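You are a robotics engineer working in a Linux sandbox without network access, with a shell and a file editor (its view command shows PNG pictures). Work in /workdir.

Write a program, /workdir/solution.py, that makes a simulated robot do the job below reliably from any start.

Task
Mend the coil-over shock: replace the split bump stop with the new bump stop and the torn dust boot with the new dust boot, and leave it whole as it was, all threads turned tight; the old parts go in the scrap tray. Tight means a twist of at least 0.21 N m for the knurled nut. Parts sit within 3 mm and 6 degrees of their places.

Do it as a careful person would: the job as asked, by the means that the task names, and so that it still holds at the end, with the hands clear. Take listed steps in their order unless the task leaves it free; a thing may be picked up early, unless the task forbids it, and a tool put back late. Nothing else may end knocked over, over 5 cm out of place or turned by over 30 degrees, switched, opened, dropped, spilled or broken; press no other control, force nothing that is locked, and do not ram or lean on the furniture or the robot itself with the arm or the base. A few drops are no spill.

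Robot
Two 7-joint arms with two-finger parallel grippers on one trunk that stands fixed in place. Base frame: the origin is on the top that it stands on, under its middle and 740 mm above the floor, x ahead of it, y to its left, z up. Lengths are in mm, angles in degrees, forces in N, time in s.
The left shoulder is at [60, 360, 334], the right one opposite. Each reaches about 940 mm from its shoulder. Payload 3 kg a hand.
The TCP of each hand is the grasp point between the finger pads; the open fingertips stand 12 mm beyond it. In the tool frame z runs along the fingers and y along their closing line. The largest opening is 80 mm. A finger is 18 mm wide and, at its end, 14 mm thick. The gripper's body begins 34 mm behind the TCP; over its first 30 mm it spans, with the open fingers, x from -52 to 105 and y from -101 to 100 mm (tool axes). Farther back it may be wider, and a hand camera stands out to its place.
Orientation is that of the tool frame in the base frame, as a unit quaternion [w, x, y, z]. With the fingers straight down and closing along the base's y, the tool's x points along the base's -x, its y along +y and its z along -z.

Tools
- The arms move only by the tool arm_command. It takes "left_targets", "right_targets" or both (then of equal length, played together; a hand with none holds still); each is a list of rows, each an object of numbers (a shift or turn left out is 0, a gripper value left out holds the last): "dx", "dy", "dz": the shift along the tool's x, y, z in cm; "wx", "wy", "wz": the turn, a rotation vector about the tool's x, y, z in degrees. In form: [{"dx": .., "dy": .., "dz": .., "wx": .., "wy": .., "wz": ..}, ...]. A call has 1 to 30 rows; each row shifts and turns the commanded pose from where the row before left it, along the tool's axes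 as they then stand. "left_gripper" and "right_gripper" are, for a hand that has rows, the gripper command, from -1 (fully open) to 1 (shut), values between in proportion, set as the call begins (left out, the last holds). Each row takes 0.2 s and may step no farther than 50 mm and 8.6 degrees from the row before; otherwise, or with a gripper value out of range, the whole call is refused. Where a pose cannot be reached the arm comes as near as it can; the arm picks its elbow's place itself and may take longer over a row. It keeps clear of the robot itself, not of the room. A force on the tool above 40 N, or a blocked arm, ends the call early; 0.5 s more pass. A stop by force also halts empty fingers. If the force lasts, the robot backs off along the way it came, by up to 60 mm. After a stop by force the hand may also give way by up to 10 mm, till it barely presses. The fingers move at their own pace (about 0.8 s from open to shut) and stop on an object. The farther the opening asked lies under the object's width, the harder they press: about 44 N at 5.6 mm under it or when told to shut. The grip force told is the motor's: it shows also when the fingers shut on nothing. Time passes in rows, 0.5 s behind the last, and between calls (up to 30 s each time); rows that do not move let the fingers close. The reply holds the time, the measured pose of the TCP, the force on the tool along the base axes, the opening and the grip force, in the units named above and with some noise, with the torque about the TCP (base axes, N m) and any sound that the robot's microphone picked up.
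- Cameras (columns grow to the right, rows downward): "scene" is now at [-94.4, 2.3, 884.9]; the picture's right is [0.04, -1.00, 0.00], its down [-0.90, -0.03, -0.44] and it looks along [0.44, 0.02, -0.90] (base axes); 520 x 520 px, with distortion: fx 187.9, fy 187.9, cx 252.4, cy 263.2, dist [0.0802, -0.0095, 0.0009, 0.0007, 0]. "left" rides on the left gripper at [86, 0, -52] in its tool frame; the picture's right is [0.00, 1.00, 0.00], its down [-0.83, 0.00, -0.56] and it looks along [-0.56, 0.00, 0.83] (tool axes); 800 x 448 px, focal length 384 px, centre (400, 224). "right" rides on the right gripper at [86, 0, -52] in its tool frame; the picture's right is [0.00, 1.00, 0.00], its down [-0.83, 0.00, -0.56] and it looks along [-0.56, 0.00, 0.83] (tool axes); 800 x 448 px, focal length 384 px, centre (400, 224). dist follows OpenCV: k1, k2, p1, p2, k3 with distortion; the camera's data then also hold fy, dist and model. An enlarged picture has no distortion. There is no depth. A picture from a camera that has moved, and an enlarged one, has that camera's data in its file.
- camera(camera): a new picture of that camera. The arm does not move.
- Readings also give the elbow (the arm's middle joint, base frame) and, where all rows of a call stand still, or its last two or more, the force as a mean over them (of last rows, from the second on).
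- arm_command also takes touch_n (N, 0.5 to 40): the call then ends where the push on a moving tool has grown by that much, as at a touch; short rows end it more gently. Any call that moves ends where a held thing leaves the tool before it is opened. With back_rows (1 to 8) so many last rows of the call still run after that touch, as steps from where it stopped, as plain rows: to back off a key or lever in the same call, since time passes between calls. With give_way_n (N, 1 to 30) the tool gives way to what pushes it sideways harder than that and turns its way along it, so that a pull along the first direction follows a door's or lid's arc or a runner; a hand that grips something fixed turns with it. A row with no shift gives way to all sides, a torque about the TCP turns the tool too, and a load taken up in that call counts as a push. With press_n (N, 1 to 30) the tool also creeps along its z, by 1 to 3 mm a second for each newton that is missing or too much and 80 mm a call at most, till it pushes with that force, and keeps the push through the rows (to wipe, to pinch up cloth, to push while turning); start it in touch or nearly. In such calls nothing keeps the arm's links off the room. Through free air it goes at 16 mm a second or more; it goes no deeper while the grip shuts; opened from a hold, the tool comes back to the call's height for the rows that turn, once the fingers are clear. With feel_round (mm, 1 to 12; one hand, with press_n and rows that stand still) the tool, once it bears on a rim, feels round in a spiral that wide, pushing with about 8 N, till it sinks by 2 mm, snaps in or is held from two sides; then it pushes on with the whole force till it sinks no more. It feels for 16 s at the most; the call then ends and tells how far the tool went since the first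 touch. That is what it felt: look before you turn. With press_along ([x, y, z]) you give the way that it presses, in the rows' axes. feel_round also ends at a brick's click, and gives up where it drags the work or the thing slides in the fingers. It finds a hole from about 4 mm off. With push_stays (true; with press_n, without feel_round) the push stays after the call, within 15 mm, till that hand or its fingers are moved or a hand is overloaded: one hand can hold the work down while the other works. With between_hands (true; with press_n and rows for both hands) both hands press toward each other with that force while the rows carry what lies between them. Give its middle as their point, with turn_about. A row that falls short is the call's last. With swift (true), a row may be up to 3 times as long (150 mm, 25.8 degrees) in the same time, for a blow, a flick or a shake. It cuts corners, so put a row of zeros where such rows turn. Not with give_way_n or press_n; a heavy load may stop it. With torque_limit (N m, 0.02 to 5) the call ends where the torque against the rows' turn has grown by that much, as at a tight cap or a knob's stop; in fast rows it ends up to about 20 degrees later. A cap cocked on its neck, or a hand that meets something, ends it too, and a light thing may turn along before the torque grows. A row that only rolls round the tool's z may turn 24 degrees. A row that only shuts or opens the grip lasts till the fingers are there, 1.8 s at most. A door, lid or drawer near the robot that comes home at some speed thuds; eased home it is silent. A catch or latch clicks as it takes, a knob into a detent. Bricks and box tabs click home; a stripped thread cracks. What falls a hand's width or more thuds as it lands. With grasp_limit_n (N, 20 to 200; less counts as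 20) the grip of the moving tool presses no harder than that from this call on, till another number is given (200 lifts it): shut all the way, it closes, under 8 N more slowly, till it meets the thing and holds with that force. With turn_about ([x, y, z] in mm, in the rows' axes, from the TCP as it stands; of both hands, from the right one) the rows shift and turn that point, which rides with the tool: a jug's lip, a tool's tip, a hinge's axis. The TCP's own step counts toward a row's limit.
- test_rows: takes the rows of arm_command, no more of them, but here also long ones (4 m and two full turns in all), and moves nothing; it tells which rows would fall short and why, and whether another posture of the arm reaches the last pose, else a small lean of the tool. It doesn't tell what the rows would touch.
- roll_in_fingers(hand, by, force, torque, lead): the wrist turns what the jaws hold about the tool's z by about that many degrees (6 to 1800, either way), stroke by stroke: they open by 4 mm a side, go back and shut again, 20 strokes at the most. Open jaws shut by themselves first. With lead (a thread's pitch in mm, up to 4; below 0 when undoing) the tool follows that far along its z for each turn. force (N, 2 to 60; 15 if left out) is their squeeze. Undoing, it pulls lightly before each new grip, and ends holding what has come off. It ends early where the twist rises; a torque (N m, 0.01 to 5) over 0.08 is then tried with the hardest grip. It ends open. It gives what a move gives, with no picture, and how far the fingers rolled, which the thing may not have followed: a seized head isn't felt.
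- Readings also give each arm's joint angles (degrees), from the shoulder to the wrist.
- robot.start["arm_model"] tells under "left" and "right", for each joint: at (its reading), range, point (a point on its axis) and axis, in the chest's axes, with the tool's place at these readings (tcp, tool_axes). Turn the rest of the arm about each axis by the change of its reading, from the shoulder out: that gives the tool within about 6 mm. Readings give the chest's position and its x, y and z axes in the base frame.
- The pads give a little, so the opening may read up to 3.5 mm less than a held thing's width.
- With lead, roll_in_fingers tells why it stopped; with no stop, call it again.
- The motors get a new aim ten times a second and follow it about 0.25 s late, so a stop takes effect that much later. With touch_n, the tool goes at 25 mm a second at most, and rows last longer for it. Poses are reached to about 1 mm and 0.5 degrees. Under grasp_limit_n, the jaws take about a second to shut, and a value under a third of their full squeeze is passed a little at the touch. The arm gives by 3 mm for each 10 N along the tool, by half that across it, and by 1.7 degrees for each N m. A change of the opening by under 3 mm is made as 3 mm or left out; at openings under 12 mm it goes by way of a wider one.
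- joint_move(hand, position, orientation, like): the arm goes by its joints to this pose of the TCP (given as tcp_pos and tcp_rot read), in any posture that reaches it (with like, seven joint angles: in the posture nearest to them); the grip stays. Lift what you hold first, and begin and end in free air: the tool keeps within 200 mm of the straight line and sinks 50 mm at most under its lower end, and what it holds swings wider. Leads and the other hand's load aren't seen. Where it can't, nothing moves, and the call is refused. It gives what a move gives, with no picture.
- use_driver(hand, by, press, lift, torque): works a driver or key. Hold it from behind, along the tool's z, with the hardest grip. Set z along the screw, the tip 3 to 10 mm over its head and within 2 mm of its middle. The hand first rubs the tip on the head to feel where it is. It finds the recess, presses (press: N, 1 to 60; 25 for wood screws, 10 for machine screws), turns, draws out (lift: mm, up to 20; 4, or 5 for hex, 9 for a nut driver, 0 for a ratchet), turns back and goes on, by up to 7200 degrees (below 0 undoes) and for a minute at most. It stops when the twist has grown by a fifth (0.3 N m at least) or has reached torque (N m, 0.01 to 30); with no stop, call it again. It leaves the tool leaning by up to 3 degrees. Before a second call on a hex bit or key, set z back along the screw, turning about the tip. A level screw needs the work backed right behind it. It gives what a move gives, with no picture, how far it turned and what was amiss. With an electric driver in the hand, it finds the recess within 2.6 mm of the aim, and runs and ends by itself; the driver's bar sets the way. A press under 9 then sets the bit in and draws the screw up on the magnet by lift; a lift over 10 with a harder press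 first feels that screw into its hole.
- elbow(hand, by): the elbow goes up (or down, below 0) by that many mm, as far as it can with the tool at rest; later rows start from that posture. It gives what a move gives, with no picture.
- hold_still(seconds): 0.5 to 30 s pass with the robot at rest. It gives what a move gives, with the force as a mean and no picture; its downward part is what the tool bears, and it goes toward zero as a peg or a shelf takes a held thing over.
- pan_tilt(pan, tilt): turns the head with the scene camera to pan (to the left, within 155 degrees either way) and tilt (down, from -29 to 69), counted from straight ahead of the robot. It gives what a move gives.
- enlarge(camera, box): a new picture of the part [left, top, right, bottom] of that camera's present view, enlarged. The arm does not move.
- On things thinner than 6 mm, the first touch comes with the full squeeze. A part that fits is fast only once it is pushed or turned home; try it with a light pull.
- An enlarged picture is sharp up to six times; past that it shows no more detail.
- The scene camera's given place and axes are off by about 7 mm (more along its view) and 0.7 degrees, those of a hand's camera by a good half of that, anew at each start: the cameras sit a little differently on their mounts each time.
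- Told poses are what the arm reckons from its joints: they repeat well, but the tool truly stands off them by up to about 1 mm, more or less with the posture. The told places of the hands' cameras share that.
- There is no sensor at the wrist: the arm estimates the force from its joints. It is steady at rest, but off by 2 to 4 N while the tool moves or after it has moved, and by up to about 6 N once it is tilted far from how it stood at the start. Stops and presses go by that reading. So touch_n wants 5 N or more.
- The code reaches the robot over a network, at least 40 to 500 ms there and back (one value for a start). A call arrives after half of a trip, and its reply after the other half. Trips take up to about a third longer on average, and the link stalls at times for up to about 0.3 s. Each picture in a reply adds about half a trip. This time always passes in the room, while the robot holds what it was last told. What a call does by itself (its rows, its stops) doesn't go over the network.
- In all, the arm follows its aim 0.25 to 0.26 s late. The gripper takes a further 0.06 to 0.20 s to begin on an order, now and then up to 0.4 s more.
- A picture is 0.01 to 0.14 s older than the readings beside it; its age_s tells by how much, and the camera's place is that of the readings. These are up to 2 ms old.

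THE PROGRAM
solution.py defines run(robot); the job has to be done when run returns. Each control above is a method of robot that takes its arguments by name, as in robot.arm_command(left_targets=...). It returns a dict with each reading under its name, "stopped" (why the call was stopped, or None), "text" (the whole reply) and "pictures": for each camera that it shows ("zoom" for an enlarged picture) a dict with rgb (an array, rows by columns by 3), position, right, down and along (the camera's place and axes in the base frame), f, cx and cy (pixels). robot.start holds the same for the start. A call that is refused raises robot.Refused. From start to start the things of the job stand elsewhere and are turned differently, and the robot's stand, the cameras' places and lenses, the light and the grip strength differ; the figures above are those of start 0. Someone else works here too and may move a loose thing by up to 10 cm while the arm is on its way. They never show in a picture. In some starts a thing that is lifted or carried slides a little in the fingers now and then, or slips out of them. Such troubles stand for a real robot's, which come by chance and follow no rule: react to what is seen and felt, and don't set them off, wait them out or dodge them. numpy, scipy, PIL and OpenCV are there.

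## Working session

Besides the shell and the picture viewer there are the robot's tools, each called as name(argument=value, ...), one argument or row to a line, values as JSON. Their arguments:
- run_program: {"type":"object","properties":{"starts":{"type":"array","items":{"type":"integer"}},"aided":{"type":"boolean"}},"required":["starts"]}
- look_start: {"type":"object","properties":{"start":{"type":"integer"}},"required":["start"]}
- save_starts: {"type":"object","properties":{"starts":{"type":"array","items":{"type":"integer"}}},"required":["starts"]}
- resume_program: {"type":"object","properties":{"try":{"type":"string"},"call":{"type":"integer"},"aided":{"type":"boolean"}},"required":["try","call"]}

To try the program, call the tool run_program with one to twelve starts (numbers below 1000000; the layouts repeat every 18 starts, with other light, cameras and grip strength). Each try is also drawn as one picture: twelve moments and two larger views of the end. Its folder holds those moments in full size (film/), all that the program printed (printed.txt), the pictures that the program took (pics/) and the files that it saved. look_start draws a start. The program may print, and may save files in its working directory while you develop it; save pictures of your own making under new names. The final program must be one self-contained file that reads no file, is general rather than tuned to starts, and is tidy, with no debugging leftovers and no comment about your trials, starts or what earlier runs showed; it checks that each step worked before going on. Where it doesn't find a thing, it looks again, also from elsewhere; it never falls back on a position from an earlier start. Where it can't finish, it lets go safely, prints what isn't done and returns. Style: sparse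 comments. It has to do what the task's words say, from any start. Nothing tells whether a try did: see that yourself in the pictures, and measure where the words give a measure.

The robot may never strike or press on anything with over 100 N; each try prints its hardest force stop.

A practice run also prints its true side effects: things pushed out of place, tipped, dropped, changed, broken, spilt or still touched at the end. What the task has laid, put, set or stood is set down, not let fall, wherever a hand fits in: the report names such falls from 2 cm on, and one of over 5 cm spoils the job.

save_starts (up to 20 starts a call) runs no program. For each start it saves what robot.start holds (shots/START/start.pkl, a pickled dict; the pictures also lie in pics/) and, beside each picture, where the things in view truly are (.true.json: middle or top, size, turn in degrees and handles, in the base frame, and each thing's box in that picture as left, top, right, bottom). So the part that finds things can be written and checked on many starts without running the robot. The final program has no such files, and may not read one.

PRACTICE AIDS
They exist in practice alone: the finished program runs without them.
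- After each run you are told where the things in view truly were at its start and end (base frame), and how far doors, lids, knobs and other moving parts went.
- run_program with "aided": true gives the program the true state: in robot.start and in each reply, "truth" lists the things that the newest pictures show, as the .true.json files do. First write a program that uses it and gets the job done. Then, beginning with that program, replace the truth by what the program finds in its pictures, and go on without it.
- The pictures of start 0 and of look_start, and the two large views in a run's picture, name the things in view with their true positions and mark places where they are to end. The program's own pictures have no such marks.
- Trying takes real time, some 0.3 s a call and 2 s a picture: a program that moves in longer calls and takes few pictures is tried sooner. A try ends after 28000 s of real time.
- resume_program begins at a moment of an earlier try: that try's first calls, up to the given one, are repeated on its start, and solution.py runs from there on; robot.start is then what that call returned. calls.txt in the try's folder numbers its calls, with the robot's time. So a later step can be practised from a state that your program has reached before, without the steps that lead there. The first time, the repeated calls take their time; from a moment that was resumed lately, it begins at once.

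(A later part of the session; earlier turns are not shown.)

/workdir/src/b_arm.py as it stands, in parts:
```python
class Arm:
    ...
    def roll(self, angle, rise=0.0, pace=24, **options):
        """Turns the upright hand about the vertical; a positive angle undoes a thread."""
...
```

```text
   [317] stop: stopped in row 1 (right hand): the force on the tool changed by as much as was asked; the 
  nut touch [330.1 100.9 200.9] [-0.1  0.2  0.5]
  started [329.7 100.3 199.7] [-2.2 -2.3  3.3]
  stroke 0 [329.2 100.8 197.6] -40 -0.08 [-2.2  1.2 -0.7] [330.0, 100.0, 195.0]
  stroke 1 [330.  100.2 196. ] -40 -0.09 [-0.8  0.2  0.4] [330.0, 100.0, 194.0]
  stroke 2 [330.   99.8 194.6] -40 -0.11 [ 0.3  0.  -0.2] [330.0, 100.0, 193.0]
  stroke 3 [330.  100.1 193.2] -40 -0.04 [ 0.7 -0.7 -0.6] [330.0, 100.0, 192.0]
  stroke 4 [329.7 100.  191.6] -40 -0.04 [-0.5 -1.8 -1.4] [330.0, 100.0, 190.0]
  stroke 5 [330.   99.9 190.8] -40 -0.06 [-1. -1. -1.] [330.0, 100.0, 189.0]
   [367] stop: stopped in row 14 (right hand): the torque grew by the amount asked; the commanded pose is
  stroke 6 [330.5 100.1 191.6] 5 -0.07 [-1.1 -1.2  1.2] [330.0, 100.0, 188.0]
  twists [-0.15, 0.02, 0.07, 0.06, -0.04, -0.12, 0.06, 0.22, 0.29, 0.32, 0.48, 0.31, 0.33, 0.08, 0.19, 0.01]
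   [394] stop: stopped in row 5 (right hand): the torque grew by the amount asked; the commanded pose is 
  stroke 7 [330.  100.1 192.3] 180 -0.05 [-0.8  0.   0.1] [330.0, 100.0, 187.0]
  twists [0.04, 0.47, 0.4, 0.43, 0.21, 0.2, 0.18, -0.01, 0.05, -0.12, -0.14, 0.06, 0.47, 0.36, 0.2, 0.26]
real 899.6076049804688 sim 553.3

start 16: the program crashed; ended at 414 s after 270 calls; force stops 0; side effects: none; picture: runs/025_start16/film.png
truly, at the start (base frame, mm): new dust boot middle [207.0, -240.0, 44.0], turned 157.0 degrees; coil spring middle [280.0, -150.0, 114.0], turned -90.0 degrees; spring top cap middle [280.0, -150.0, 169.0], turned -90.0 degrees; knurled nut middle [280.0, -150.0, 188.0], turned -90.0 degrees; torn dust boot middle [280.0, -150.0, 106.0], turned -90.0 degrees; w scrap top [175.0, 139.0, 4.0], turned -83.0 degrees; leaflet middle [528.0, -373.0, 133.0], turned -99.0 degrees
truly, at the end (base frame, mm): new bump stop middle [280.0, -150.0, 125.0], turned -166.0 degrees; new dust boot middle [255.0, -310.0, 44.0], turned 158.0 degrees; coil spring middle [419.0, 110.0, 49.0], turned -88.0 degrees; spring top cap middle [466.0, -40.0, 11.0], turned -62.0 degrees; knurled nut middle [345.0, 4.0, 8.0], turned 61.0 degrees; split bump stop middle [208.0, 164.0, 17.0], turned -31.0 degrees; torn dust boot middle [138.0, 177.0, 48.0], turned 175.0 degrees; w scrap top [175.0, 139.0, 4.0], turned -83.0 degrees; leaflet middle [528.0, -373.0, 133.0], turned -99.0 degrees
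again, or is held from two sides; the comm
  felt [ 0.4  0.2 -2.3] [ 0.3  2.4 -1.1]
  on {'name': 'new bump stop', 'centre': [280.0, -150.0, 125.0], 'size': [32.0, 32.0, 26.0], 'yaw': -166.0, 'tilt': 0, 'foot_top_z': [112.0, 138.0]}
== on new dust boot t=374.5 call=244
  pick new dust boot left -166.22689918447907 0 26.725413567157034
  grip new dust boot 41.8 0.4 [-0.4  0.2 -0.7] at [ 206.7 -239.9   72.8]
  held gripped [ 0.3 -0.1  0.7] tilt 0 w 41.8
  held lifted [0.5 0.3 0.2] tilt 0 w 41.8
  aside [ 255. -310.    0.] -163.76705069107754 42.37068295363818
  held over table [0.3 0.8 0.5] tilt 0 w 41.8
  held near table [ 0.4  0.  -0.1] tilt 0 w 41.8
   [263] stop: stopped in row 1 (left hand): the force on the tool changed by as much as was asked; the c
  touched at [ 0.1 -0.3 -1.7] [ 0.2  0.2 -1.4]
  placed {'name': 'new dust boot', 'centre': [255.0, -310.0, 44.0], 'size': [58.0, 58.0, 87.0], 'yaw': 158.0, 'tilt': 0, 'foot_top_z': [0.0, 87.0]}
  pick new dust boot left -13.767050691077543 43 48.662361387881546
NO PATH -100.0 [ 255. -310.  225.] -13.767050691077543 43
Traceback (most recent call last):
  File "solution.py", line 697, in run
    job.carry_out()
    ~~~~~~~~~~~~~^^
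  File "solution.py", line 687, in carry_out
    self.pick_up(part)
    ~~~~~~~~~~~~^^^^^^
  File "solution.py", line 577, in pick_up
    self.travel(at(tcp, 225), heading, lean)
    ~~~~~~~~~~~^^^^^^^^^^^^^^^^^^^^^^^^^^^^^
  File "solution.py", line 423, in travel
    if arm.move(at(goal, z), heading, lean): print('TRAVEL STOP')
       ~~~~~~~~^^^^^^^^^^^^^^^^^^^^^^^^^^^^
  File "solution.py", line 144, in move
    stopped = self.command(rows[first:first + 30], **options)
  File "solution.py", line 130, in command
    return self.note(self.robot.arm_command(**{self.side + "_targets": rows}, **options))
                     ~~~~~~~~~~~~~~~~~~~~~~^^^^^^^^^^^^^^^^^^^^^^^^^^^^^^^^^^^^^^^^^^^^^
  File "solution.py", line 305, in g
    t0=_time.time(); r=f(**k); _calls[0]+=1; s.t=r.get('t',s.t)
                       ~^^^^^
Refused: row 1 steps farther than a row can; nothing moved

start 17: the program ran to its end; ended at 550 s after 377 calls; force stops 0; side effects: none; picture: runs/025_start17/film.png
truly, at the start (base frame, mm): new bump stop middle [446.0, -264.0, 13.0], turned 119.0 degrees; new dust boot middle [444.0, -49.0, 44.0], turned 85.0 degrees; coil spring middle [330.0, -100.0, 114.0], turned -90.0 degrees; spring top cap middle [330.0, -100.0, 169.0], turned -90.0 degrees; knurled nut middle [330.0, -100.0, 188.0], turned -90.0 degrees; torn dust boot middle [330.0, -100.0, 106.0], turned -90.0 degrees; w scrap top [273.0, 171.0, 4.0], turned -106.0 degrees; leaflet middle [594.0, -267.0, 133.0], turned -89.0 degrees
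truly, at the end (base frame, mm): new dust boot middle [330.0, -100.0, 106.0], turned 90.0 degrees; coil spring middle [330.0, -101.0, 114.0], turned -90.0 degrees; spring top cap middle [330.0, -100.0, 168.0], turned -88.0 degrees; knurled nut middle [330.0, -100.0, 187.0], turned -56.0 degrees; split bump stop middle [314.0, 181.0, 17.0], turned -125.0 degrees; torn dust boot middle [254.0, 220.0, 48.0], turned -101.0 degrees; w scrap top [273.0, 171.0, 4.0], turned -106.0 degrees
55916974
  grip coil spring 57.5 22.7 [-0.2  2.  -1.2] at [494.9 101.2  97.2]
  held gripped [ 0.1 -0.2 -0.2] tilt 0 w 57.5
  held lifted [-0.3 -0.2  0.3] tilt 0 w 57.5
  held over rod [-0.1 -0.8  0.2] tilt 0 w 57.5
  held at rod [-0.3 -0.4 -0.4] tilt 0 w 57.5
   [269] stop: stopped in row 3 (left hand): the force on the tool changed by as much as was asked; the c
  down [ 0.  -0.1 -0.5] [ 0.5  0.3 -2.5]
  on {'name': 'coil spring', 'centre': [330.0, -101.0, 114.0], 'size': [58.0, 58.0, 98.0], 'yaw': -90.0, 'tilt': 0, 'foot_top_z': [65.0, 163.0]}
== on spring top cap t=395.4 call=273
  pick spring top cap left 20.699311541037446 0 42.93694556137751
  grip spring top cap 56.4 26.1 [-1.6  1.  -0.1] at [ 299.5 -275.6   18.2]
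  held gripped [ 0.5 -0.4  0.8] tilt 0 w 56.4
  held lifted [ 0.7 -0.4  0.5] tilt 0 w 56.4
  held over rod [0.6 0.1 0.5] tilt 0 w 56.4
  held at rod [ 1.1 -0.7  0.6] tilt 0 w 56.4
   [291] stop: stopped in row 1 (left hand): the force on the tool changed by as much as was asked; the c
  down [-0.1 -0.8 -0.4] [-1.6  0.4  0.1]
  on {'name': 'spring top cap', 'centre': [330.0, -100.0, 169.0], 'size': [58.0, 58.0, 21.0], 'yaw': -88.0, 'tilt': 0, 'foot_top_z': [158.0, 179.0]}
== on knurled nut t=419.2 call=295
  pick knurled nut left 19.765879586715926 0 30.705474900994574
  grip knurled nut 29.9 21.7 [-0.7 -0.1 -1. ] at [181.4 -94.8  14.3]
  held gripped [-0.4 -1.2 -0.8] tilt 0 w 29.9
  held lifted [-0.6 -0.8 -0.5] tilt 0 w 29.9
  held over rod [-0.2 -0.6 -0.2] tilt 1 w 29.9
  held at rod [-0.4 -0.7 -0.6] tilt 1 w 29.9
   [313] stop: stopped in row 1 (left hand): the force on the tool changed by as much as was asked; the c
  nut touch [330.4 -99.2 202.5] [-1.1  1.1 -0.4]
  started [330.  -99.1 201.1] [-3.2  2.8  3.8]
  stroke 0 [330.1 -99.5 200.5] -250 0.12 [-3.8  2.6  1.1] [330.0, -100.0, 195.0]
  stroke 1 [330.1 -99.4 199.2] -250 0.06 [-1.9  0.8 -0.2] [330.0, -100.0, 194.0]
  stroke 2 [330.2 -99.6 197.5] -250 -0.02 [0.2 1.7 0.4] [330.0, -100.0, 193.0]
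  stroke 3 [329.6 -98.2 196.1] -250 0.08 [-1.8  7.9  0.9] [330.0, -100.0, 192.0]
  stroke 4 [330.1 -99.8 194.9] -250 -0.01 [ 2.4  1.6 -1.7] [330.0, -100.0, 190.0]
  stroke 5 [ 330.1 -100.   193.5] -250 0.09 [-0.3  1.  -0.9] [330.0, -100.0, 189.0]
   [363] stop: stopped in row 15 (left hand): the torque grew by the amount asked; the commanded pose is 
  stroke 6 [329.7 -99.2 192.1] -217 0.03 [0.2 0.  0.2] [330.0, -100.0, 188.0]
  twists [0.38, 0.42, 0.51, 0.68]
real 813.9262845516205 sim 549.4
```

```bash
cd /workdir; cat > dev/slides.py <<'E'
import json,sys,glob,numpy as np
from scipy.spatial.transform import Rotation as Rot
for run in sys.argv[1:]:
    prev={}
    for l in open(run+'/log.jsonl'):
        d=json.loads(l)
        if d['kind']!='call' or not d.get('left_tcp_pos'): continue
        T={t['name']:t for t in d['truth'] or []}
        for h in('left','right'):
            p=np.array(d[h+'_tcp_pos']); R=Rot.from_quat(np.roll(d[h+'_tcp_rot'],-1)).as_matrix()
            held=None
            for n,t in T.items():
                if 'centre' in t and n not in('leaflet','scrap tray'):
                    top=np.array(t['centre'])+[0,0,t['size'][2]/2]
                    if np.linalg.norm(top-p)<22 and d[h+'_width']<t['size'][0]+2 and d[h+'_width']>t['size'][0]-20 and (held is None or np.linalg.norm(top-p)<held[4]): held=(n,R.T@(np.array(t['centre'])-p),t['tilt'],d[h+'_width'],np.linalg.norm(top-p))
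            o=prev.get(h)
            if o and held and o[0]==held[0] and (np.linalg.norm(o[1]-held[1])>2.2 or abs(o[2]-held[2])>1.5):
                print(run[-8:],d['call'],d['t'],h,held[0],'shift(tool)',(held[1]-o[1]).round(1),'tilt',o[2],held[2],'w',o[3],held[3],list(d['args'].items()),(d['stopped'] or '')[:50],d['text'][:2] if any('heard' in x for x in d['text']) else '')
            prev[h]=held
        if any('heard' in x for x in d['text']): print(run[-8:],d['call'],d['t'],'HEARD',[x for x in d['text'] if 'heard' in x],(d['stopped'] or '')[:60])
E
python3 dev/slides.py runs/023_* runs/025_* | cut -c1-230; grep -l MOVED runs/02[35]*/printed.txt; grep -h "down\|felt" runs/025*/printed.txt | awk '{print}' | grep -v "down \[[ -]*[0-9.]* *[-0-9.]* *-\?[0-2]\.[0-9]*\]" | head -40
```

```text
3_start4 126 209.1 HEARD ['heard: thud'] 
3_start4 171 280.4 left split bump stop shift(tool) [0.5 0.7 0. ] tilt 0 12 w 30.6 30.6 [('left_targets', 9)]  
3_start4 176 285.9 left split bump stop shift(tool) [-0.6  0.   0.3] tilt 12 9 w 30.6 30.6 [('left_targets', 1), ('touch_n', 6)] stopped in row 1 (left hand): the force on the too 
3_start4 309 494.5 left spring top cap shift(tool) [ 2.2 -0.1 -0.7] tilt 0 0 w 40.2 40.2 [('left_targets', 1)]  
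3_start4 359 586.9 left spring top cap shift(tool) [-0.8 -0.7  2.5] tilt 0 0 w 39.9 39.9 [('left_targets', 1)]  
_start10 39 77.5 left knurled nut shift(tool) [ 2.4 -0.8  0.3] tilt 0 0 w 29.9 29.2 [('left_targets', 13)]  
_start10 43 85.7 left spring top cap shift(tool) [-3.5 -0.1  0.4] tilt 0 0 w 40.1 40.1 [('left_targets', 13)]  
_start10 47 92.7 left knurled nut shift(tool) [ 3.  -1.4 -0.7] tilt 0 0 w 29.9 29.2 [('left_targets', 13)]  
_start10 51 100.9 left spring top cap shift(tool) [-2.4  0.  -1. ] tilt 0 0 w 40.1 40.1 [('left_targets', 13)]  
_start10 55 108.0 left knurled nut shift(tool) [ 2.8 -1.   0.2] tilt 0 0 w 29.9 29.2 [('left_targets', 13)]  
_start10 59 116.2 left spring top cap shift(tool) [-2.7  0.   0.8] tilt 0 0 w 40.1 40.1 [('left_targets', 13)]  
_start10 63 124.0 left knurled nut shift(tool) [ 3.1 -1.1  0.4] tilt 0 0 w 29.9 29.2 [('left_targets', 13)]  
_start10 71 139.2 left knurled nut shift(tool) [ 2.6 -1.2  0.1] tilt 0 0 w 29.9 29.2 [('left_targets', 13)]  
_start10 79 154.7 left knurled nut shift(tool) [ 2.2 -0.9 -0.2] tilt 0 1 w 29.9 29.2 [('left_targets', 13)]  
_start10 140 246.5 left coil spring shift(tool) [ 0.7  0.4 -2.6] tilt 0 0 w 57.8 57.8 [('left_targets', 1), ('touch_n', 6)] stopped in row 1 (left hand): the force on the too 
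_start10 179 313.1 left split bump stop shift(tool) [-0.9  0.9 -0.2] tilt 0 12 w 30.6 30.6 [('left_targets', 7)]  
_start10 184 319.6 left split bump stop shift(tool) [-0.2  0.5 -1.6] tilt 12 2 w 30.6 30.6 [('left_targets', 1), ('touch_n', 6)] stopped in row 1 (left hand): the force on the too 
_start10 303 517.9 left spring top cap shift(tool) [-2.9  1.5  0.1] tilt 0 0 w 40.1 40.1 [('left_targets', 1)]  
_start10 304 521.5 left spring top cap shift(tool) [ 2.3 -0.9 -0.5] tilt 0 0 w 40.1 40.1 [('left_targets', 13)]  
_start10 306 523.3 left spring top cap shift(tool) [-1.1 -1.7  1. ] tilt 0 0 w 40.1 40.1 [('left_targets', 1)]  
_start10 315 543.8 left knurled nut shift(tool) [ 2.   1.1 -0.3] tilt 0 0 w 29.9 29.2 [('left_targets', 15), ('torque_limit', 0.3)]  
_start10 343 607.4 left knurled nut shift(tool) [ 2.   1.  -0.6] tilt 0 0 w 29.9 29.2 [('left_targets', 15), ('torque_limit', 0.3)]  
_start10 468 779.7 left spring top cap shift(tool) [ 0.7 -0.6  2.7] tilt 0 0 w 40.1 40.1 [('left_targets', 1)]  
_start11 182 290.5 left split bump stop shift(tool) [ 0.6  0.4 -0.2] tilt 0 12 w 31.1 31.1 [('left_targets', 7)]  
_start11 187 296.4 left split bump stop shift(tool) [ 0.6 -0.3  0.1] tilt 12 5 w 31.1 30.9 [('left_targets', 1), ('touch_n', 6)] stopped in row 1 (left hand): the force on the too 
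_start11 258 406.9 left new dust boot shift(tool) [ 1.7 -0.  -2.5] tilt 1 0 w 41.5 41.5 [('left_targets', 5), ('touch_n', 7)] stopped in row 5 (left hand): the force on the too 
_start12 45 69.8 left spring top cap shift(tool) [-2.6  1.  -0.4] tilt 0 0 w 40.0 40.0 [('left_targets', 13)]  
_start12 65 100.0 left knurled nut shift(tool) [ 2.2 -0.5  0.2] tilt 0 0 w 29.9 29.1 [('left_targets', 13)]  
_start12 69 106.4 left spring top cap shift(tool) [-2.6  0.9  0.2] tilt 0 0 w 40.0 40.0 [('left_targets', 13)]  
_start12 73 111.9 left knurled nut shift(tool) [ 2.1 -0.7  0.3] tilt 0 0 w 29.9 29.1 [('left_targets', 13)]  
_start12 182 248.2 left split bump stop shift(tool) [ 0.5  0.3 -0. ] tilt 0 12 w 31.5 31.5 [('left_targets', 9)]  
_start12 187 253.2 left split bump stop shift(tool) [-0.1 -1.2  0.1] tilt 12 8 w 31.5 31.5 [('left_targets', 1), ('touch_n', 6)] stopped in row 1 (left hand): the force on the too 
_start12 236 318.5 left new dust boot shift(tool) [ 2.6  0.1 -2.4] tilt 0 0 w 41.9 41.9 [('left_targets', 5), ('touch_n', 7)] stopped in row 5 (left hand): the force on the too 
_start13 179 297.9 left split bump stop shift(tool) [ 0.6 -0.  -0.5] tilt 0 12 w 30.7 30.7 [('left_targets', 7)]  
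_start13 184 304.2 left split bump stop shift(tool) [-0.2 -0.   0.9] tilt 12 8 w 30.7 30.7 [('left_targets', 1), ('touch_n', 6)] stopped in row 1 (left hand): the force on the too 
_start13 236 390.0 left new dust boot shift(tool) [ 3.6 -0.6 -3.2] tilt 0 0 w 40.3 40.6 [('left_targets', 5), ('touch_n', 7)]  
_start13 348 588.0 left spring top cap shift(tool) [ 0.7  2.2 -0.1] tilt 0 0 w 40.0 40.0 [('left_targets', 13)]  
_start14 109 149.8 left spring top cap shift(tool) [0.5 0.6 3.3] tilt 1 0 w 55.8 55.4 [('left_targets', 9)]  
_start14 182 234.1 left split bump stop shift(tool) [-0.4 -0.2 -0.2] tilt 0 12 w 31.0 31.0 [('left_targets', 8)]  
_start14 187 238.3 left split bump stop shift(tool) [ 0.3 -0.8  0.2] tilt 12 5 w 31.0 31.0 [('left_targets', 1), ('touch_n', 6)] stopped in row 1 (left hand): the force on the too 
_start14 248 336.2 left new dust boot shift(tool) [ 2.4 -0.2 -2.3] tilt 0 0 w 41.0 41.0 [('left_targets', 5), ('touch_n', 7)] stopped in row 5 (left hand): the force on the too 
_start16 187 284.2 left split bump stop shift(tool) [-0.3  0.1 -0.2] tilt 0 12 w 31.2 31.2 [('left_targets', 9)]  
_start16 192 289.5 left split bump stop shift(tool) [ 0.4 -0.8 -0.8] tilt 12 4 w 31.2 31.6 [('left_targets', 1), ('touch_n', 6)] stopped in row 1 (left hand): the force on the too 
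_start16 238 355.1 left new bump stop shift(tool) [ 0.7 -0.2 -0.2] tilt 0 2 w 26.4 29.4 [('left_targets', 2), ('touch_n', 7)] stopped in row 2 (left hand): the force on the too 
_start16 240 371.4 left new bump stop shift(tool) [ 1.3  0.3 -1.3] tilt 2 0 w 29.4 30.8 [('left_targets', 5), ('press_n', 10), ('feel_round', 2), ('press_along', [-0.6706738171507641, 0.0015676676544572332, 0.7417507488412459])] s
_start16 263 404.2 left new dust boot shift(tool) [ 0.2 -0.2 -2.2] tilt 0 1 w 41.8 42.0 [('left_targets', 1), ('touch_n', 6)] stopped in row 1 (left hand): the force on the too 
_start17 179 253.2 left split bump stop shift(tool) [ 0.   0.5 -1.2] tilt 0 12 w 30.8 30.8 [('left_targets', 9)]  
_start17 184 258.0 left split bump stop shift(tool) [-0.4 -0.3  0.1] tilt 12 7 w 30.8 30.8 [('left_targets', 1), ('touch_n', 6)] stopped in row 1 (left hand): the force on the too 
_start17 245 356.2 right new dust boot shift(tool) [ 3.1 -0.3 -1.7] tilt 0 0 w 40.5 40.5 [('right_targets', 5), ('touch_n', 7)] stopped in row 5 (right hand): the force on the to 
_start17 342 493.4 left knurled nut shift(tool) [2.5 0.5 0.6] tilt 0 0 w 29.9 29.2 [('left_targets', 15), ('torque_limit', 0.3)]  
5_start5 109 155.2 left spring top cap shift(tool) [-0.2  0.7  5.9] tilt 1 0 w 55.9 55.7 [('left_targets', 3)]  
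5_start5 179 242.2 left split bump stop shift(tool) [-0.5  0.3 -0.4] tilt 0 12 w 31.1 31.1 [('left_targets', 17)]  
5_start5 184 246.7 left split bump stop shift(tool) [ 0.1 -0.  -0.2] tilt 12 2 w 31.1 31.1 [('left_targets', 1), ('touch_n', 6)] stopped in row 1 (left hand): the force on the too 
5_start5 234 318.3 left new dust boot shift(tool) [ 2.3  0.8 -2. ] tilt 1 0 w 41.9 41.9 [('left_targets', 5), ('touch_n', 7)] stopped in row 5 (left hand): the force on the too 
5_start5 273 363.1 HEARD ['heard: thud'] stopped in row 7 (left hand): the held thing left the tool; 
5_start6 179 280.4 left split bump stop shift(tool) [ 0.7 -0.2 -0.4] tilt 0 12 w 30.9 30.9 [('left_targets', 7)]  
5_start6 184 286.1 left split bump stop shift(tool) [ 0.2  0.  -0.2] tilt 12 2 w 30.9 30.8 [('left_targets', 1), ('touch_n', 6)] stopped in row 1 (left hand): the force on the too 
5_start6 233 366.0 left new dust boot shift(tool) [ 2.6 -0.2 -1.2] tilt 0 0 w 41.7 41.7 [('left_targets', 5), ('touch_n', 7)] stopped in row 5 (left hand): the force on the too 
5_start7 179 230.5 left split bump stop shift(tool) [ 0.  -0.2  0.5] tilt 0 12 w 31.5 31.5 [('left_targets', 9)]  
5_start7 184 234.6 left split bump stop shift(tool) [-0.9  0.1 -0.5] tilt 12 6 w 31.5 31.5 [('left_targets', 1), ('touch_n', 6)] stopped in row 1 (left hand): the force on the too 
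5_start7 233 309.7 left new dust boot shift(tool) [ 1.9 -0.2 -1.4] tilt 0 0 w 41.9 41.9 [('left_targets', 5), ('touch_n', 7)] stopped in row 5 (left hand): the force on the too 
5_start8 179 276.1 left split bump stop shift(tool) [0.1 0.1 0.1] tilt 0 12 w 31.5 31.5 [('left_targets', 10)]  
5_start8 184 281.6 left split bump stop shift(tool) [ 0.3 -0.3 -0.3] tilt 12 8 w 31.5 31.5 [('left_targets', 1), ('touch_n', 6)] stopped in row 1 (left hand): the force on the too 
5_start8 234 373.3 left new dust boot shift(tool) [ 3.5  0.8 -3.7] tilt 0 0 w 41.6 42.1 [('left_targets', 1), ('touch_n', 7)]  
5_start8 286 455.9 left spring top cap shift(tool) [ 0.4  0.1 -2.8] tilt 1 0 w 56.8 55.9 [('left_targets', 5), ('press_n', 10), ('feel_round', 2), ('press_along', [0.0006285040602563255, 0.004429552501105887, 0.9999899919735626])]
5_start8 361 588.5 left spring top cap shift(tool) [-0.1 -0.1  2.2] tilt 0 0 w 40.5 40.5 [('left_targets', 1)]  
5_start9 179 228.6 left split bump stop shift(tool) [-0.2  0.3  0.9] tilt 1 12 w 30.7 26.3 [('left_targets', 10)]  
5_start9 184 232.6 left split bump stop shift(tool) [0.1 0.2 0.2] tilt 12 10 w 26.3 26.3 [('left_targets', 1), ('touch_n', 6)] stopped in row 1 (left hand): the force on the too 
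5_start9 213 274.5 HEARD ['heard: thud'] stopped in row 9 (right hand): the held thing left the tool;
runs/025_start13/printed.txt
runs/025_start8/printed.txt
  down [ 0.3 -0.3 42.6] [ 0.6 -0.3  1.7]
  felt [-0.6  1.1 -0.3] [ 2.  -2.2  1.8]
  down [-0.2  0.3 -0. ] [-0.2 -1.9  0.2]
  down [ 0.1  0.2 41.8] [ 2.  -1.7  3. ]
  felt [ 1.   0.2 -0.9] [2.  0.7 3.4]
  down [-0.3  0.1 42.3] [ 0.3 -0.7  5.4]
  felt [ 0.1 -0.7 -0.1] [ 1.5 -0.9  4. ]
  down [ 0.6  0.3 -0. ] [-0.3  0.8  0.6]
  down [ 0.5 -0.4 42. ] [0.6 1.  0.4]
  felt [ 0.5 -0.8 -0.5] [-0.5  0.9  2.3]
  down [ 0.5 -0.7 -3.6] [1.1 1.1 4.8]
  down [ 0.5  0.1 42.2] [ 0.3 -0.1  0.3]
  felt [ 0.6 -0.6 -1.1] [1.5 9.7 5.2]
  down [ 0.1  0.4 42.5] [ 0.6  1.5 -1.9]
  felt [ 0.4  0.2 -2.3] [ 0.3  2.4 -1.1]
  down [-0.4  0.1 41.5] [-1.1  1.1 -0.5]
  felt [-0.8  0.4 -1. ] [-0.7  2.4  0.8]
  down [-0.   0.4 -3. ] [-2.2  1.1 -1.1]
  down [-0.3  0.1 41.2] [ 0.2  2.5 -0.4]
  felt [-0.7  0.9 -0.9] [0.3 0.5 1. ]
  down [ 0.4  0.2 41.4] [-0.1 -0.4 -1.2]
  felt [ 0.8 -0.6 -0.5] [-0.4 -1.  -0.4]
  down [ 0.2 -0.4 42.4] [-1.2  0.4 -0.4]
  felt [-0.2  0.7 -0.2] [-2.7 -4.5  8.7]
  down [ 0.4  0.  41.5] [ 0.5 -1.1 -0.7]
  felt [ 0.5  0.4 -1.2] [ 8.6 -9.9  4.7]
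  down [-0.5 -0.1 22.3] [ 2.2 -0.1  2. ]
  down [ 0.1 -0.4 -3.8] [ 2.9 -1.   3.6]
  down [-0.1 -0.7 28.5] [ 0.4 -0.4  1.7]
  felt [-0.6  0.2 -2.3] [4.3 5.8 7. ]
```

```bash
cd /workdir; ls; ls src dev runs; wc -l src/* dev/*.py
```

```text
dev
pics
runs
shots
solution.py
src
start0
dev:
aided_eyes.py
ds.py
e1.py
fake.py
gam.py
harness.py
job0.py
kin.py
lg.py
lib0.py
mk_e.sh
mont.py
slides.py
t_plan.py
t_plan2.py
v0.py

runs:
002_start1
003_start0
004_start0
005_start0
006_start0
007_start0
008_start0
009_start0
010_start0
011_start0
012_start0
013_start0
014_start0
015_start0
016_start0
017_start0
018_start0
019_start0
020_start0
021_start0
022_start1
023_start1
023_start2
023_start3
023_start4
024_start1
025_start10
025_start11
025_start12
025_start13
025_start14
025_start16
025_start17
025_start5
025_start6
025_start7
025_start8
025_start9

src:
a_head.py
b_arm.py
c_plan.py
d_parts.py
   47 src/a_head.py
  136 src/b_arm.py
   72 src/c_plan.py
   38 src/d_parts.py
   23 dev/aided_eyes.py
   23 dev/ds.py
   21 dev/e1.py
   61 dev/fake.py
    2 dev/gam.py
   23 dev/harness.py
  364 dev/job0.py
   31 dev/kin.py
    9 dev/lg.py
   79 dev/lib0.py
   11 dev/mont.py
   20 dev/slides.py
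   29 dev/t_plan.py
   19 dev/t_plan2.py
   32 dev/v0.py
 1040 total
```

```bash
cd /workdir; cat src/a_head.py src/b_arm.py src/c_plan.py src/d_parts.py
```

```text
"""Renews the bump stop and the dust boot of a coil-over shock.

Lengths are in mm and angles in degrees. A hand's pose is its TCP, its heading (the way
from the fingers to the wrist, seen from above) and its lean (0 is fingers straight down).
"""
from dataclasses import dataclass, replace

import cv2
import numpy as np
from scipy.optimize import least_squares
from scipy.spatial.transform import Rotation

UP = np.array([0.0, 0.0, 1.0])


class Halt(Exception):
    """The job cannot go on."""


class Retry(Exception):
    """This attempt at a step failed and the hand is free to make another."""


def turn(vector):
    return Rotation.from_rotvec(np.radians(vector)).as_matrix()


def attitude(heading, lean):
    heading, lean = np.broadcast_arrays(heading, lean)
    yaw = turn(np.multiply.outer(heading, UP))
    pitch = turn(np.multiply.outer(lean, [0.0, 1.0, 0.0]))
    return yaw @ pitch @ np.diag([-1.0, 1.0, -1.0])


def at(xy, z):
    return np.array([xy[0], xy[1], z], float)


def length(vector):
    return np.linalg.norm(vector, axis=-1)


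def bearing(vector):
    vector = np.asarray(vector)
    return np.degrees(np.arctan2(vector[..., 1], vector[..., 0]))


class Arm:
    """One arm: its kinematics, its commanded pose and its moves."""

    def __init__(self, robot, side):
        self.robot, self.side = robot, side
        self.sign = 1 if side == "left" else -1
        model, chest = robot.start["arm_model"][side], np.array(robot.start["chest position"])
        self.zero, self.limits = np.array(model["at"]), np.array(model["range"])
        self.pivots, self.axes = np.array(model["point"]) + chest, np.array(model["axis"])
        self.zero_tcp, self.zero_tool = np.array(model["tcp"]) + chest, np.array(model["tool_axes"]).T
        self.shoulder = self.pivots[0, :2]
        self.lens = np.zeros(6)
        self.calibrated = False
        self.note(robot.start)
        self.aim, self.aim_tool = self.tcp, self.tool
        self.heading, self.lean = float(bearing(-self.tool[:, 0])), 0.0

    def note(self, reply):
        w, x, y, z = reply[self.side + "_tcp_rot"]
        self.tool = Rotation.from_quat([x, y, z, w]).as_matrix()
        self.tcp = np.array(reply[self.side + "_tcp_pos"], float)
        self.force = np.array(reply[self.side + "_contact_force"], float)
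        self.twist = reply[self.side + "_moment"][2]
        self.width = reply[self.side + "_width"]
        self.squeeze = reply[self.side + "_gripper_force"]
        self.joints = np.array(reply[self.side + "_joint angles"], float)
        return reply["stopped"] or ""

    def forward(self, joints):
        rot, shift = np.tile(np.eye(3), (len(joints), 1, 1)), np.zeros((len(joints), 3))
        pivots, axes = [], []
        for i, (pivot, axis) in enumerate(zip(self.pivots, self.axes)):
            pivots.append(rot @ pivot + shift)
            axes.append(rot @ axis)
            rot = rot @ turn(np.outer(joints[:, i] - self.zero[i], axis))
            shift = pivots[-1] - rot @ pivot
        return rot @ self.zero_tcp + shift, rot @ self.zero_tool, np.stack(pivots, 1), np.stack(axes, 1)

    def inverse(self, tcps, headings, leans):
        """Elbow-up joint angles for many poses, and how far each stays from the joint limits."""
        azimuth = bearing(tcps[:, :2] - self.shoulder)
        joints = np.tile([0.0, 20, 0, 115, 0, 80, 0], (len(tcps), 1))
        joints[:, 0], joints[:, 6] = -self.sign * azimuth, self.sign * (headings - azimuth)
        tools, (low, high) = attitude(headings, leans + 0 * headings), self.limits.T
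        for step in range(22):
            tcp, tool, pivots, axes = self.forward(joints)
            spin = Rotation.from_matrix(tools @ tool.transpose(0, 2, 1)).as_rotvec()
            error = np.hstack([(tcps - tcp) / 300, spin])
            jac = np.concatenate([np.cross(axes, tcp[:, None] - pivots) / 300, axes], 2).transpose(0, 2, 1)
            ease = -0.3 * ((2 * joints - low - high) / (high - low)) ** 7
            ease[:, 2] -= 0.3 * np.radians(joints[:, 2])
            ease *= step < 17
            rest = error[..., None] - jac @ ease[..., None]
            solved = np.linalg.solve(jac @ jac.transpose(0, 2, 1) + 1e-3 * np.eye(6), rest)
            change = np.degrees((jac.transpose(0, 2, 1) @ solved)[..., 0] + ease)
            change /= np.maximum(1, np.abs(change).max(1, keepdims=True) / 25)
            joints = np.clip(joints + change, low, high)
        spare = np.minimum(joints - low, high - joints).min(1)
        return joints, np.where(length(error) < 0.005, spare, -1)

    def headings(self, xy, step=10):
        return bearing(np.asarray(xy)[:2] - self.shoulder) + self.sign * np.arange(-190, 101, step)

    def path(self, goal, heading, lean, pace=45):
        """Poses from the commanded one to the goal, on an arc about the shoulder."""
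        ends = np.array([self.aim, goal]) - at(self.shoulder, 0)
        reach, azimuth = length(ends[:, :2]), np.radians(bearing(ends))
        way = length([np.ptp(reach), reach.max() * np.ptp(azimuth), np.ptp(ends[:, 2])])
        swing = np.hypot(heading - self.heading, lean - self.lean)
        count = int(max(way / pace, swing / 8)) + 1
        share = np.linspace(0, 1, count + 1)[1:]
        if count > 3:
            share = np.r_[0.5, 1.5 + np.arange(count - 1), count] / count
        blend = lambda a, b: a + share * (b - a)
        r, a = blend(*reach), blend(*azimuth)
        tcps = np.c_[r * np.cos(a), r * np.sin(a), blend(*ends[:, 2])] + at(self.shoulder, 0)
        return tcps, blend(self.heading, heading), blend(self.lean, lean)

    def command(self, rows, opening=None, **options):
        if opening is not None:
            options[self.side + "_gripper"] = float(np.clip(1 - opening / 40, -1, 1))
        rows = [{key: float(value) for key, value in row.items()} for row in rows]
        return self.note(self.robot.arm_command(**{self.side + "_targets": rows}, **options))

    def move(self, goal, heading=None, lean=None, pace=45, **options):
        """Goes to a pose; returns why the arm stopped short, or an empty string."""
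        goal = np.array(goal, float)
        heading = self.heading if heading is None else heading
        lean = self.lean if lean is None else lean
        tcps, headings, leans = self.path(goal, heading, lean, pace)
        rows, tcp, tool = [], self.aim, self.aim_tool
        for next_tcp, next_tool in zip(tcps, attitude(headings, leans)):
            spin = np.degrees(Rotation.from_matrix(tool.T @ next_tool).as_rotvec())
            rows.append(dict(zip(("dx", "dy", "dz", "wx", "wy", "wz"), np.r_[tool.T @ (next_tcp - tcp) / 10, spin])))
            tcp, tool = next_tcp, next_tool
        for first in range(0, len(rows), 30):
            stopped = self.command(rows[first:first + 30], **options)
            if stopped:
                break
        if stopped:
            nearest = np.argmin(length(tcps - self.tcp) + length(attitude(headings, leans) - self.tool).sum(1) * 100)
            self.heading, self.lean = headings[nearest], leans[nearest]
            if "row's line" in stopped and length(goal[:2] - self.aim[:2]) < 2:
                self.aim, self.aim_tool = at(goal, self.tcp[2]), tool
            else:
                self.adopt(1)
        else:
            self.aim, self.aim_tool, self.heading, self.lean = goal, tool, heading, lean
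            self.adopt(0.35 if length(self.tcp - goal) < 1.5 else 1)
        return stopped

    def adopt(self, share):
        """Rows count from the commanded pose, which the arm does not tell: keep it near the measured one."""
        spin = Rotation.from_matrix(self.tool @ self.aim_tool.T).as_rotvec(degrees=True)
        self.aim = self.aim + share * (self.tcp - self.aim)
        self.aim_tool = turn(share * spin) @ self.aim_tool

    def roll(self, angle, rise=0.0, pace=24, **options):
        """Turns the upright hand about the vertical; a positive angle undoes a thread."""
        count = int(np.ceil(abs(angle) / pace))
        stopped = self.command([{"wz": -angle / count, "dz": -rise / count / 10}] * count, **options)
        before, self.heading = self.heading, self.heading + angle
        if stopped:
            done = (np.sign(angle) * (bearing(-self.tool[:, 0]) - before) + 20) % 360 - 20
            self.heading = before + np.sign(angle) * done
        self.aim = self.aim + UP * rise * (self.heading - before) / angle
        self.aim_tool = turn(UP * (self.heading - before)) @ self.aim_tool
        return stopped

    def grip(self, opening, **options):
        return self.command([{"dx": 0}], opening, **options)

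    def rest(self, seconds=0.5):
        self.note(self.robot.hold_still(seconds=seconds))


@dataclass
class Block:
    """An upright obstacle: a box with rounded edges whose near face may slope back."""
    centre: np.ndarray
    top: float
    half: tuple = (0, 0)
    radius: float = 0
    yaw: float = 0
    slope: float = 0

    def distance(self, points):
        local = (points - at(self.centre, 0)) @ turn(UP * self.yaw)
        x, y, z = np.moveaxis(local, -1, 0)
        front = (self.slope * z - x - self.half[0]) / np.hypot(1, self.slope)
        along, across = np.maximum(front, x - self.half[0]), np.abs(y) - self.half[1]
        side = np.hypot(np.maximum(along, 0), np.maximum(across, 0)) + np.minimum(np.maximum(along, across), 0)
        side, above = side - self.radius, z - self.top
        return np.hypot(np.maximum(side, 0), np.maximum(above, 0)) + np.minimum(np.maximum(side, above), 0)


ROBOT_BLOCKS = [
    Block(np.array([0, 0]), 75, radius=52),
    Block(np.array([10, 0]), 112, half=(66, 30)),
    Block(np.array([-50, 0]), 900, half=(75, 35)),
    Block(np.array([25, 360]), 420, half=(30, 10), radius=90),
    Block(np.array([25, -360]), 420, half=(30, 10), radius=90),
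]


def hand_points(opening):
    """Points on the hand's surface, in the tool frame."""
    def box(xs, ys, zs):
        grid = [np.linspace(a, b, int(abs(b - a) / 17) + 2) for a, b in (xs, ys, zs)]
        points = np.stack(np.meshgrid(*grid), -1).reshape(-1, 3)
        return points[(np.isin(points[:, 0], xs).astype(int) + np.isin(points[:, 1], ys) + np.isin(points[:, 2], zs)) > 0]

    half = opening / 2
    fingers = [[x, side * (half + y), z] for side in (-1, 1) for x in (-9, 9)
               for y, z in ((0, 11), (14, 11), (0, -8), (18, -8), (28, -22), (36, -36))]
    ring = np.radians(np.arange(0, 360, 30))
    flange = [np.c_[r * np.cos(ring), r * np.sin(ring), 0 * ring + z] for r, z in ((50, -105), (72, -120), (72, -160))]
    return np.vstack([fingers, box((-18, 18), (-101, 101), (-37, -38)), box((-29, 29), (-101, 101), (-75, -105)),
                      box((-52, -28), (-15, 15), (-48, -84)), box((76, 113), (-22, 22), (-53, -87)),
                      np.linspace((28, 0, -90), (85, 0, -70), 5), *flange])


def link_points(pivots):
    """Centres of balls of 65 mm radius that cover an arm from its elbow to its wrist."""
    elbow, wrist, flange = pivots[:, 3], pivots[:, 5], pivots[:, 6]
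    return np.stack([elbow + s * (wrist - elbow) for s in np.linspace(0, 1, 6)] + [(wrist + flange) / 2], 1)


def clearance(arm, tcps, headings, leans, opening, blocks, load=None, other=None):
    """For each pose, the least room between the arm and the obstacles; very low where out of reach."""
    joints, spare = arm.inverse(tcps, headings, leans)
    tools = attitude(headings, leans + 0 * headings)
    points = hand_points(opening) if load is None else np.vstack([hand_points(opening), load])
    points = tcps[:, None] + points @ tools.transpose(0, 2, 1)
    links = link_points(arm.forward(joints)[2])
    room = np.full(len(tcps), 200.0)
    for block in blocks + ROBOT_BLOCKS:
        near = block.distance(tcps) < 260
        if near.any():
            room[near] = np.minimum(room[near], block.distance(points[near]).min(1))
        room = np.minimum(room, block.distance(links[:, 3:]).min(1) - 65)
    if other is not None:
        tcp, _, pivots, _ = other.forward(other.joints[None])
        for ball in np.vstack([link_points(pivots)[0], (tcp + pivots[0, 6]) / 2, (pivots[:, 0] + pivots[:, 3]) / 2]):
            room = np.minimum(room, length(points - ball).min(1) - 100)
    return np.where(spare > 6, np.minimum(room, 2 * spare), -100)


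@dataclass(frozen=True)
class Part:
    """A part of the shock. Heights count from its foot, but seat is where its foot sits on the shock."""
    name: str
    height: float
    radius: float
    seat: float
    grip: float
    width: float
    lean: float
    force: float


NUT = Part("knurled nut", 16, 15, seat=180, grip=13.5, width=30, lean=0, force=25)
CAP = Part("spring top cap", 21, 29, seat=158, grip=18.5, width=57.5, lean=0, force=30)
SPRING = Part("coil spring", 98, 29, seat=65, grip=97, width=58, lean=0, force=25)
OLD_BOOT = Part("torn dust boot", 87, 29, seat=62, grip=73, width=43, lean=43, force=20)
OLD_STOP = Part("split bump stop", 26, 16, seat=112, grip=17, width=30.5, lean=42, force=20)
NEW_BOOT = replace(OLD_BOOT, name="new dust boot", force=0)
NEW_STOP = replace(OLD_STOP, name="new bump stop", grip=19, width=28)
ROD_TIP = 190
PITCH = 1.5


@dataclass
class Pose:
    """Where a part's foot is and which way its axis points."""
    foot: np.ndarray
    axis: np.ndarray

    def moved(self, rotation, shift):
        return Pose(rotation @ self.foot + shift, rotation @ self.axis)

    @property
    def tilt(self):
        return np.degrees(np.arccos(np.clip(self.axis[2], -1, 1)))
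```

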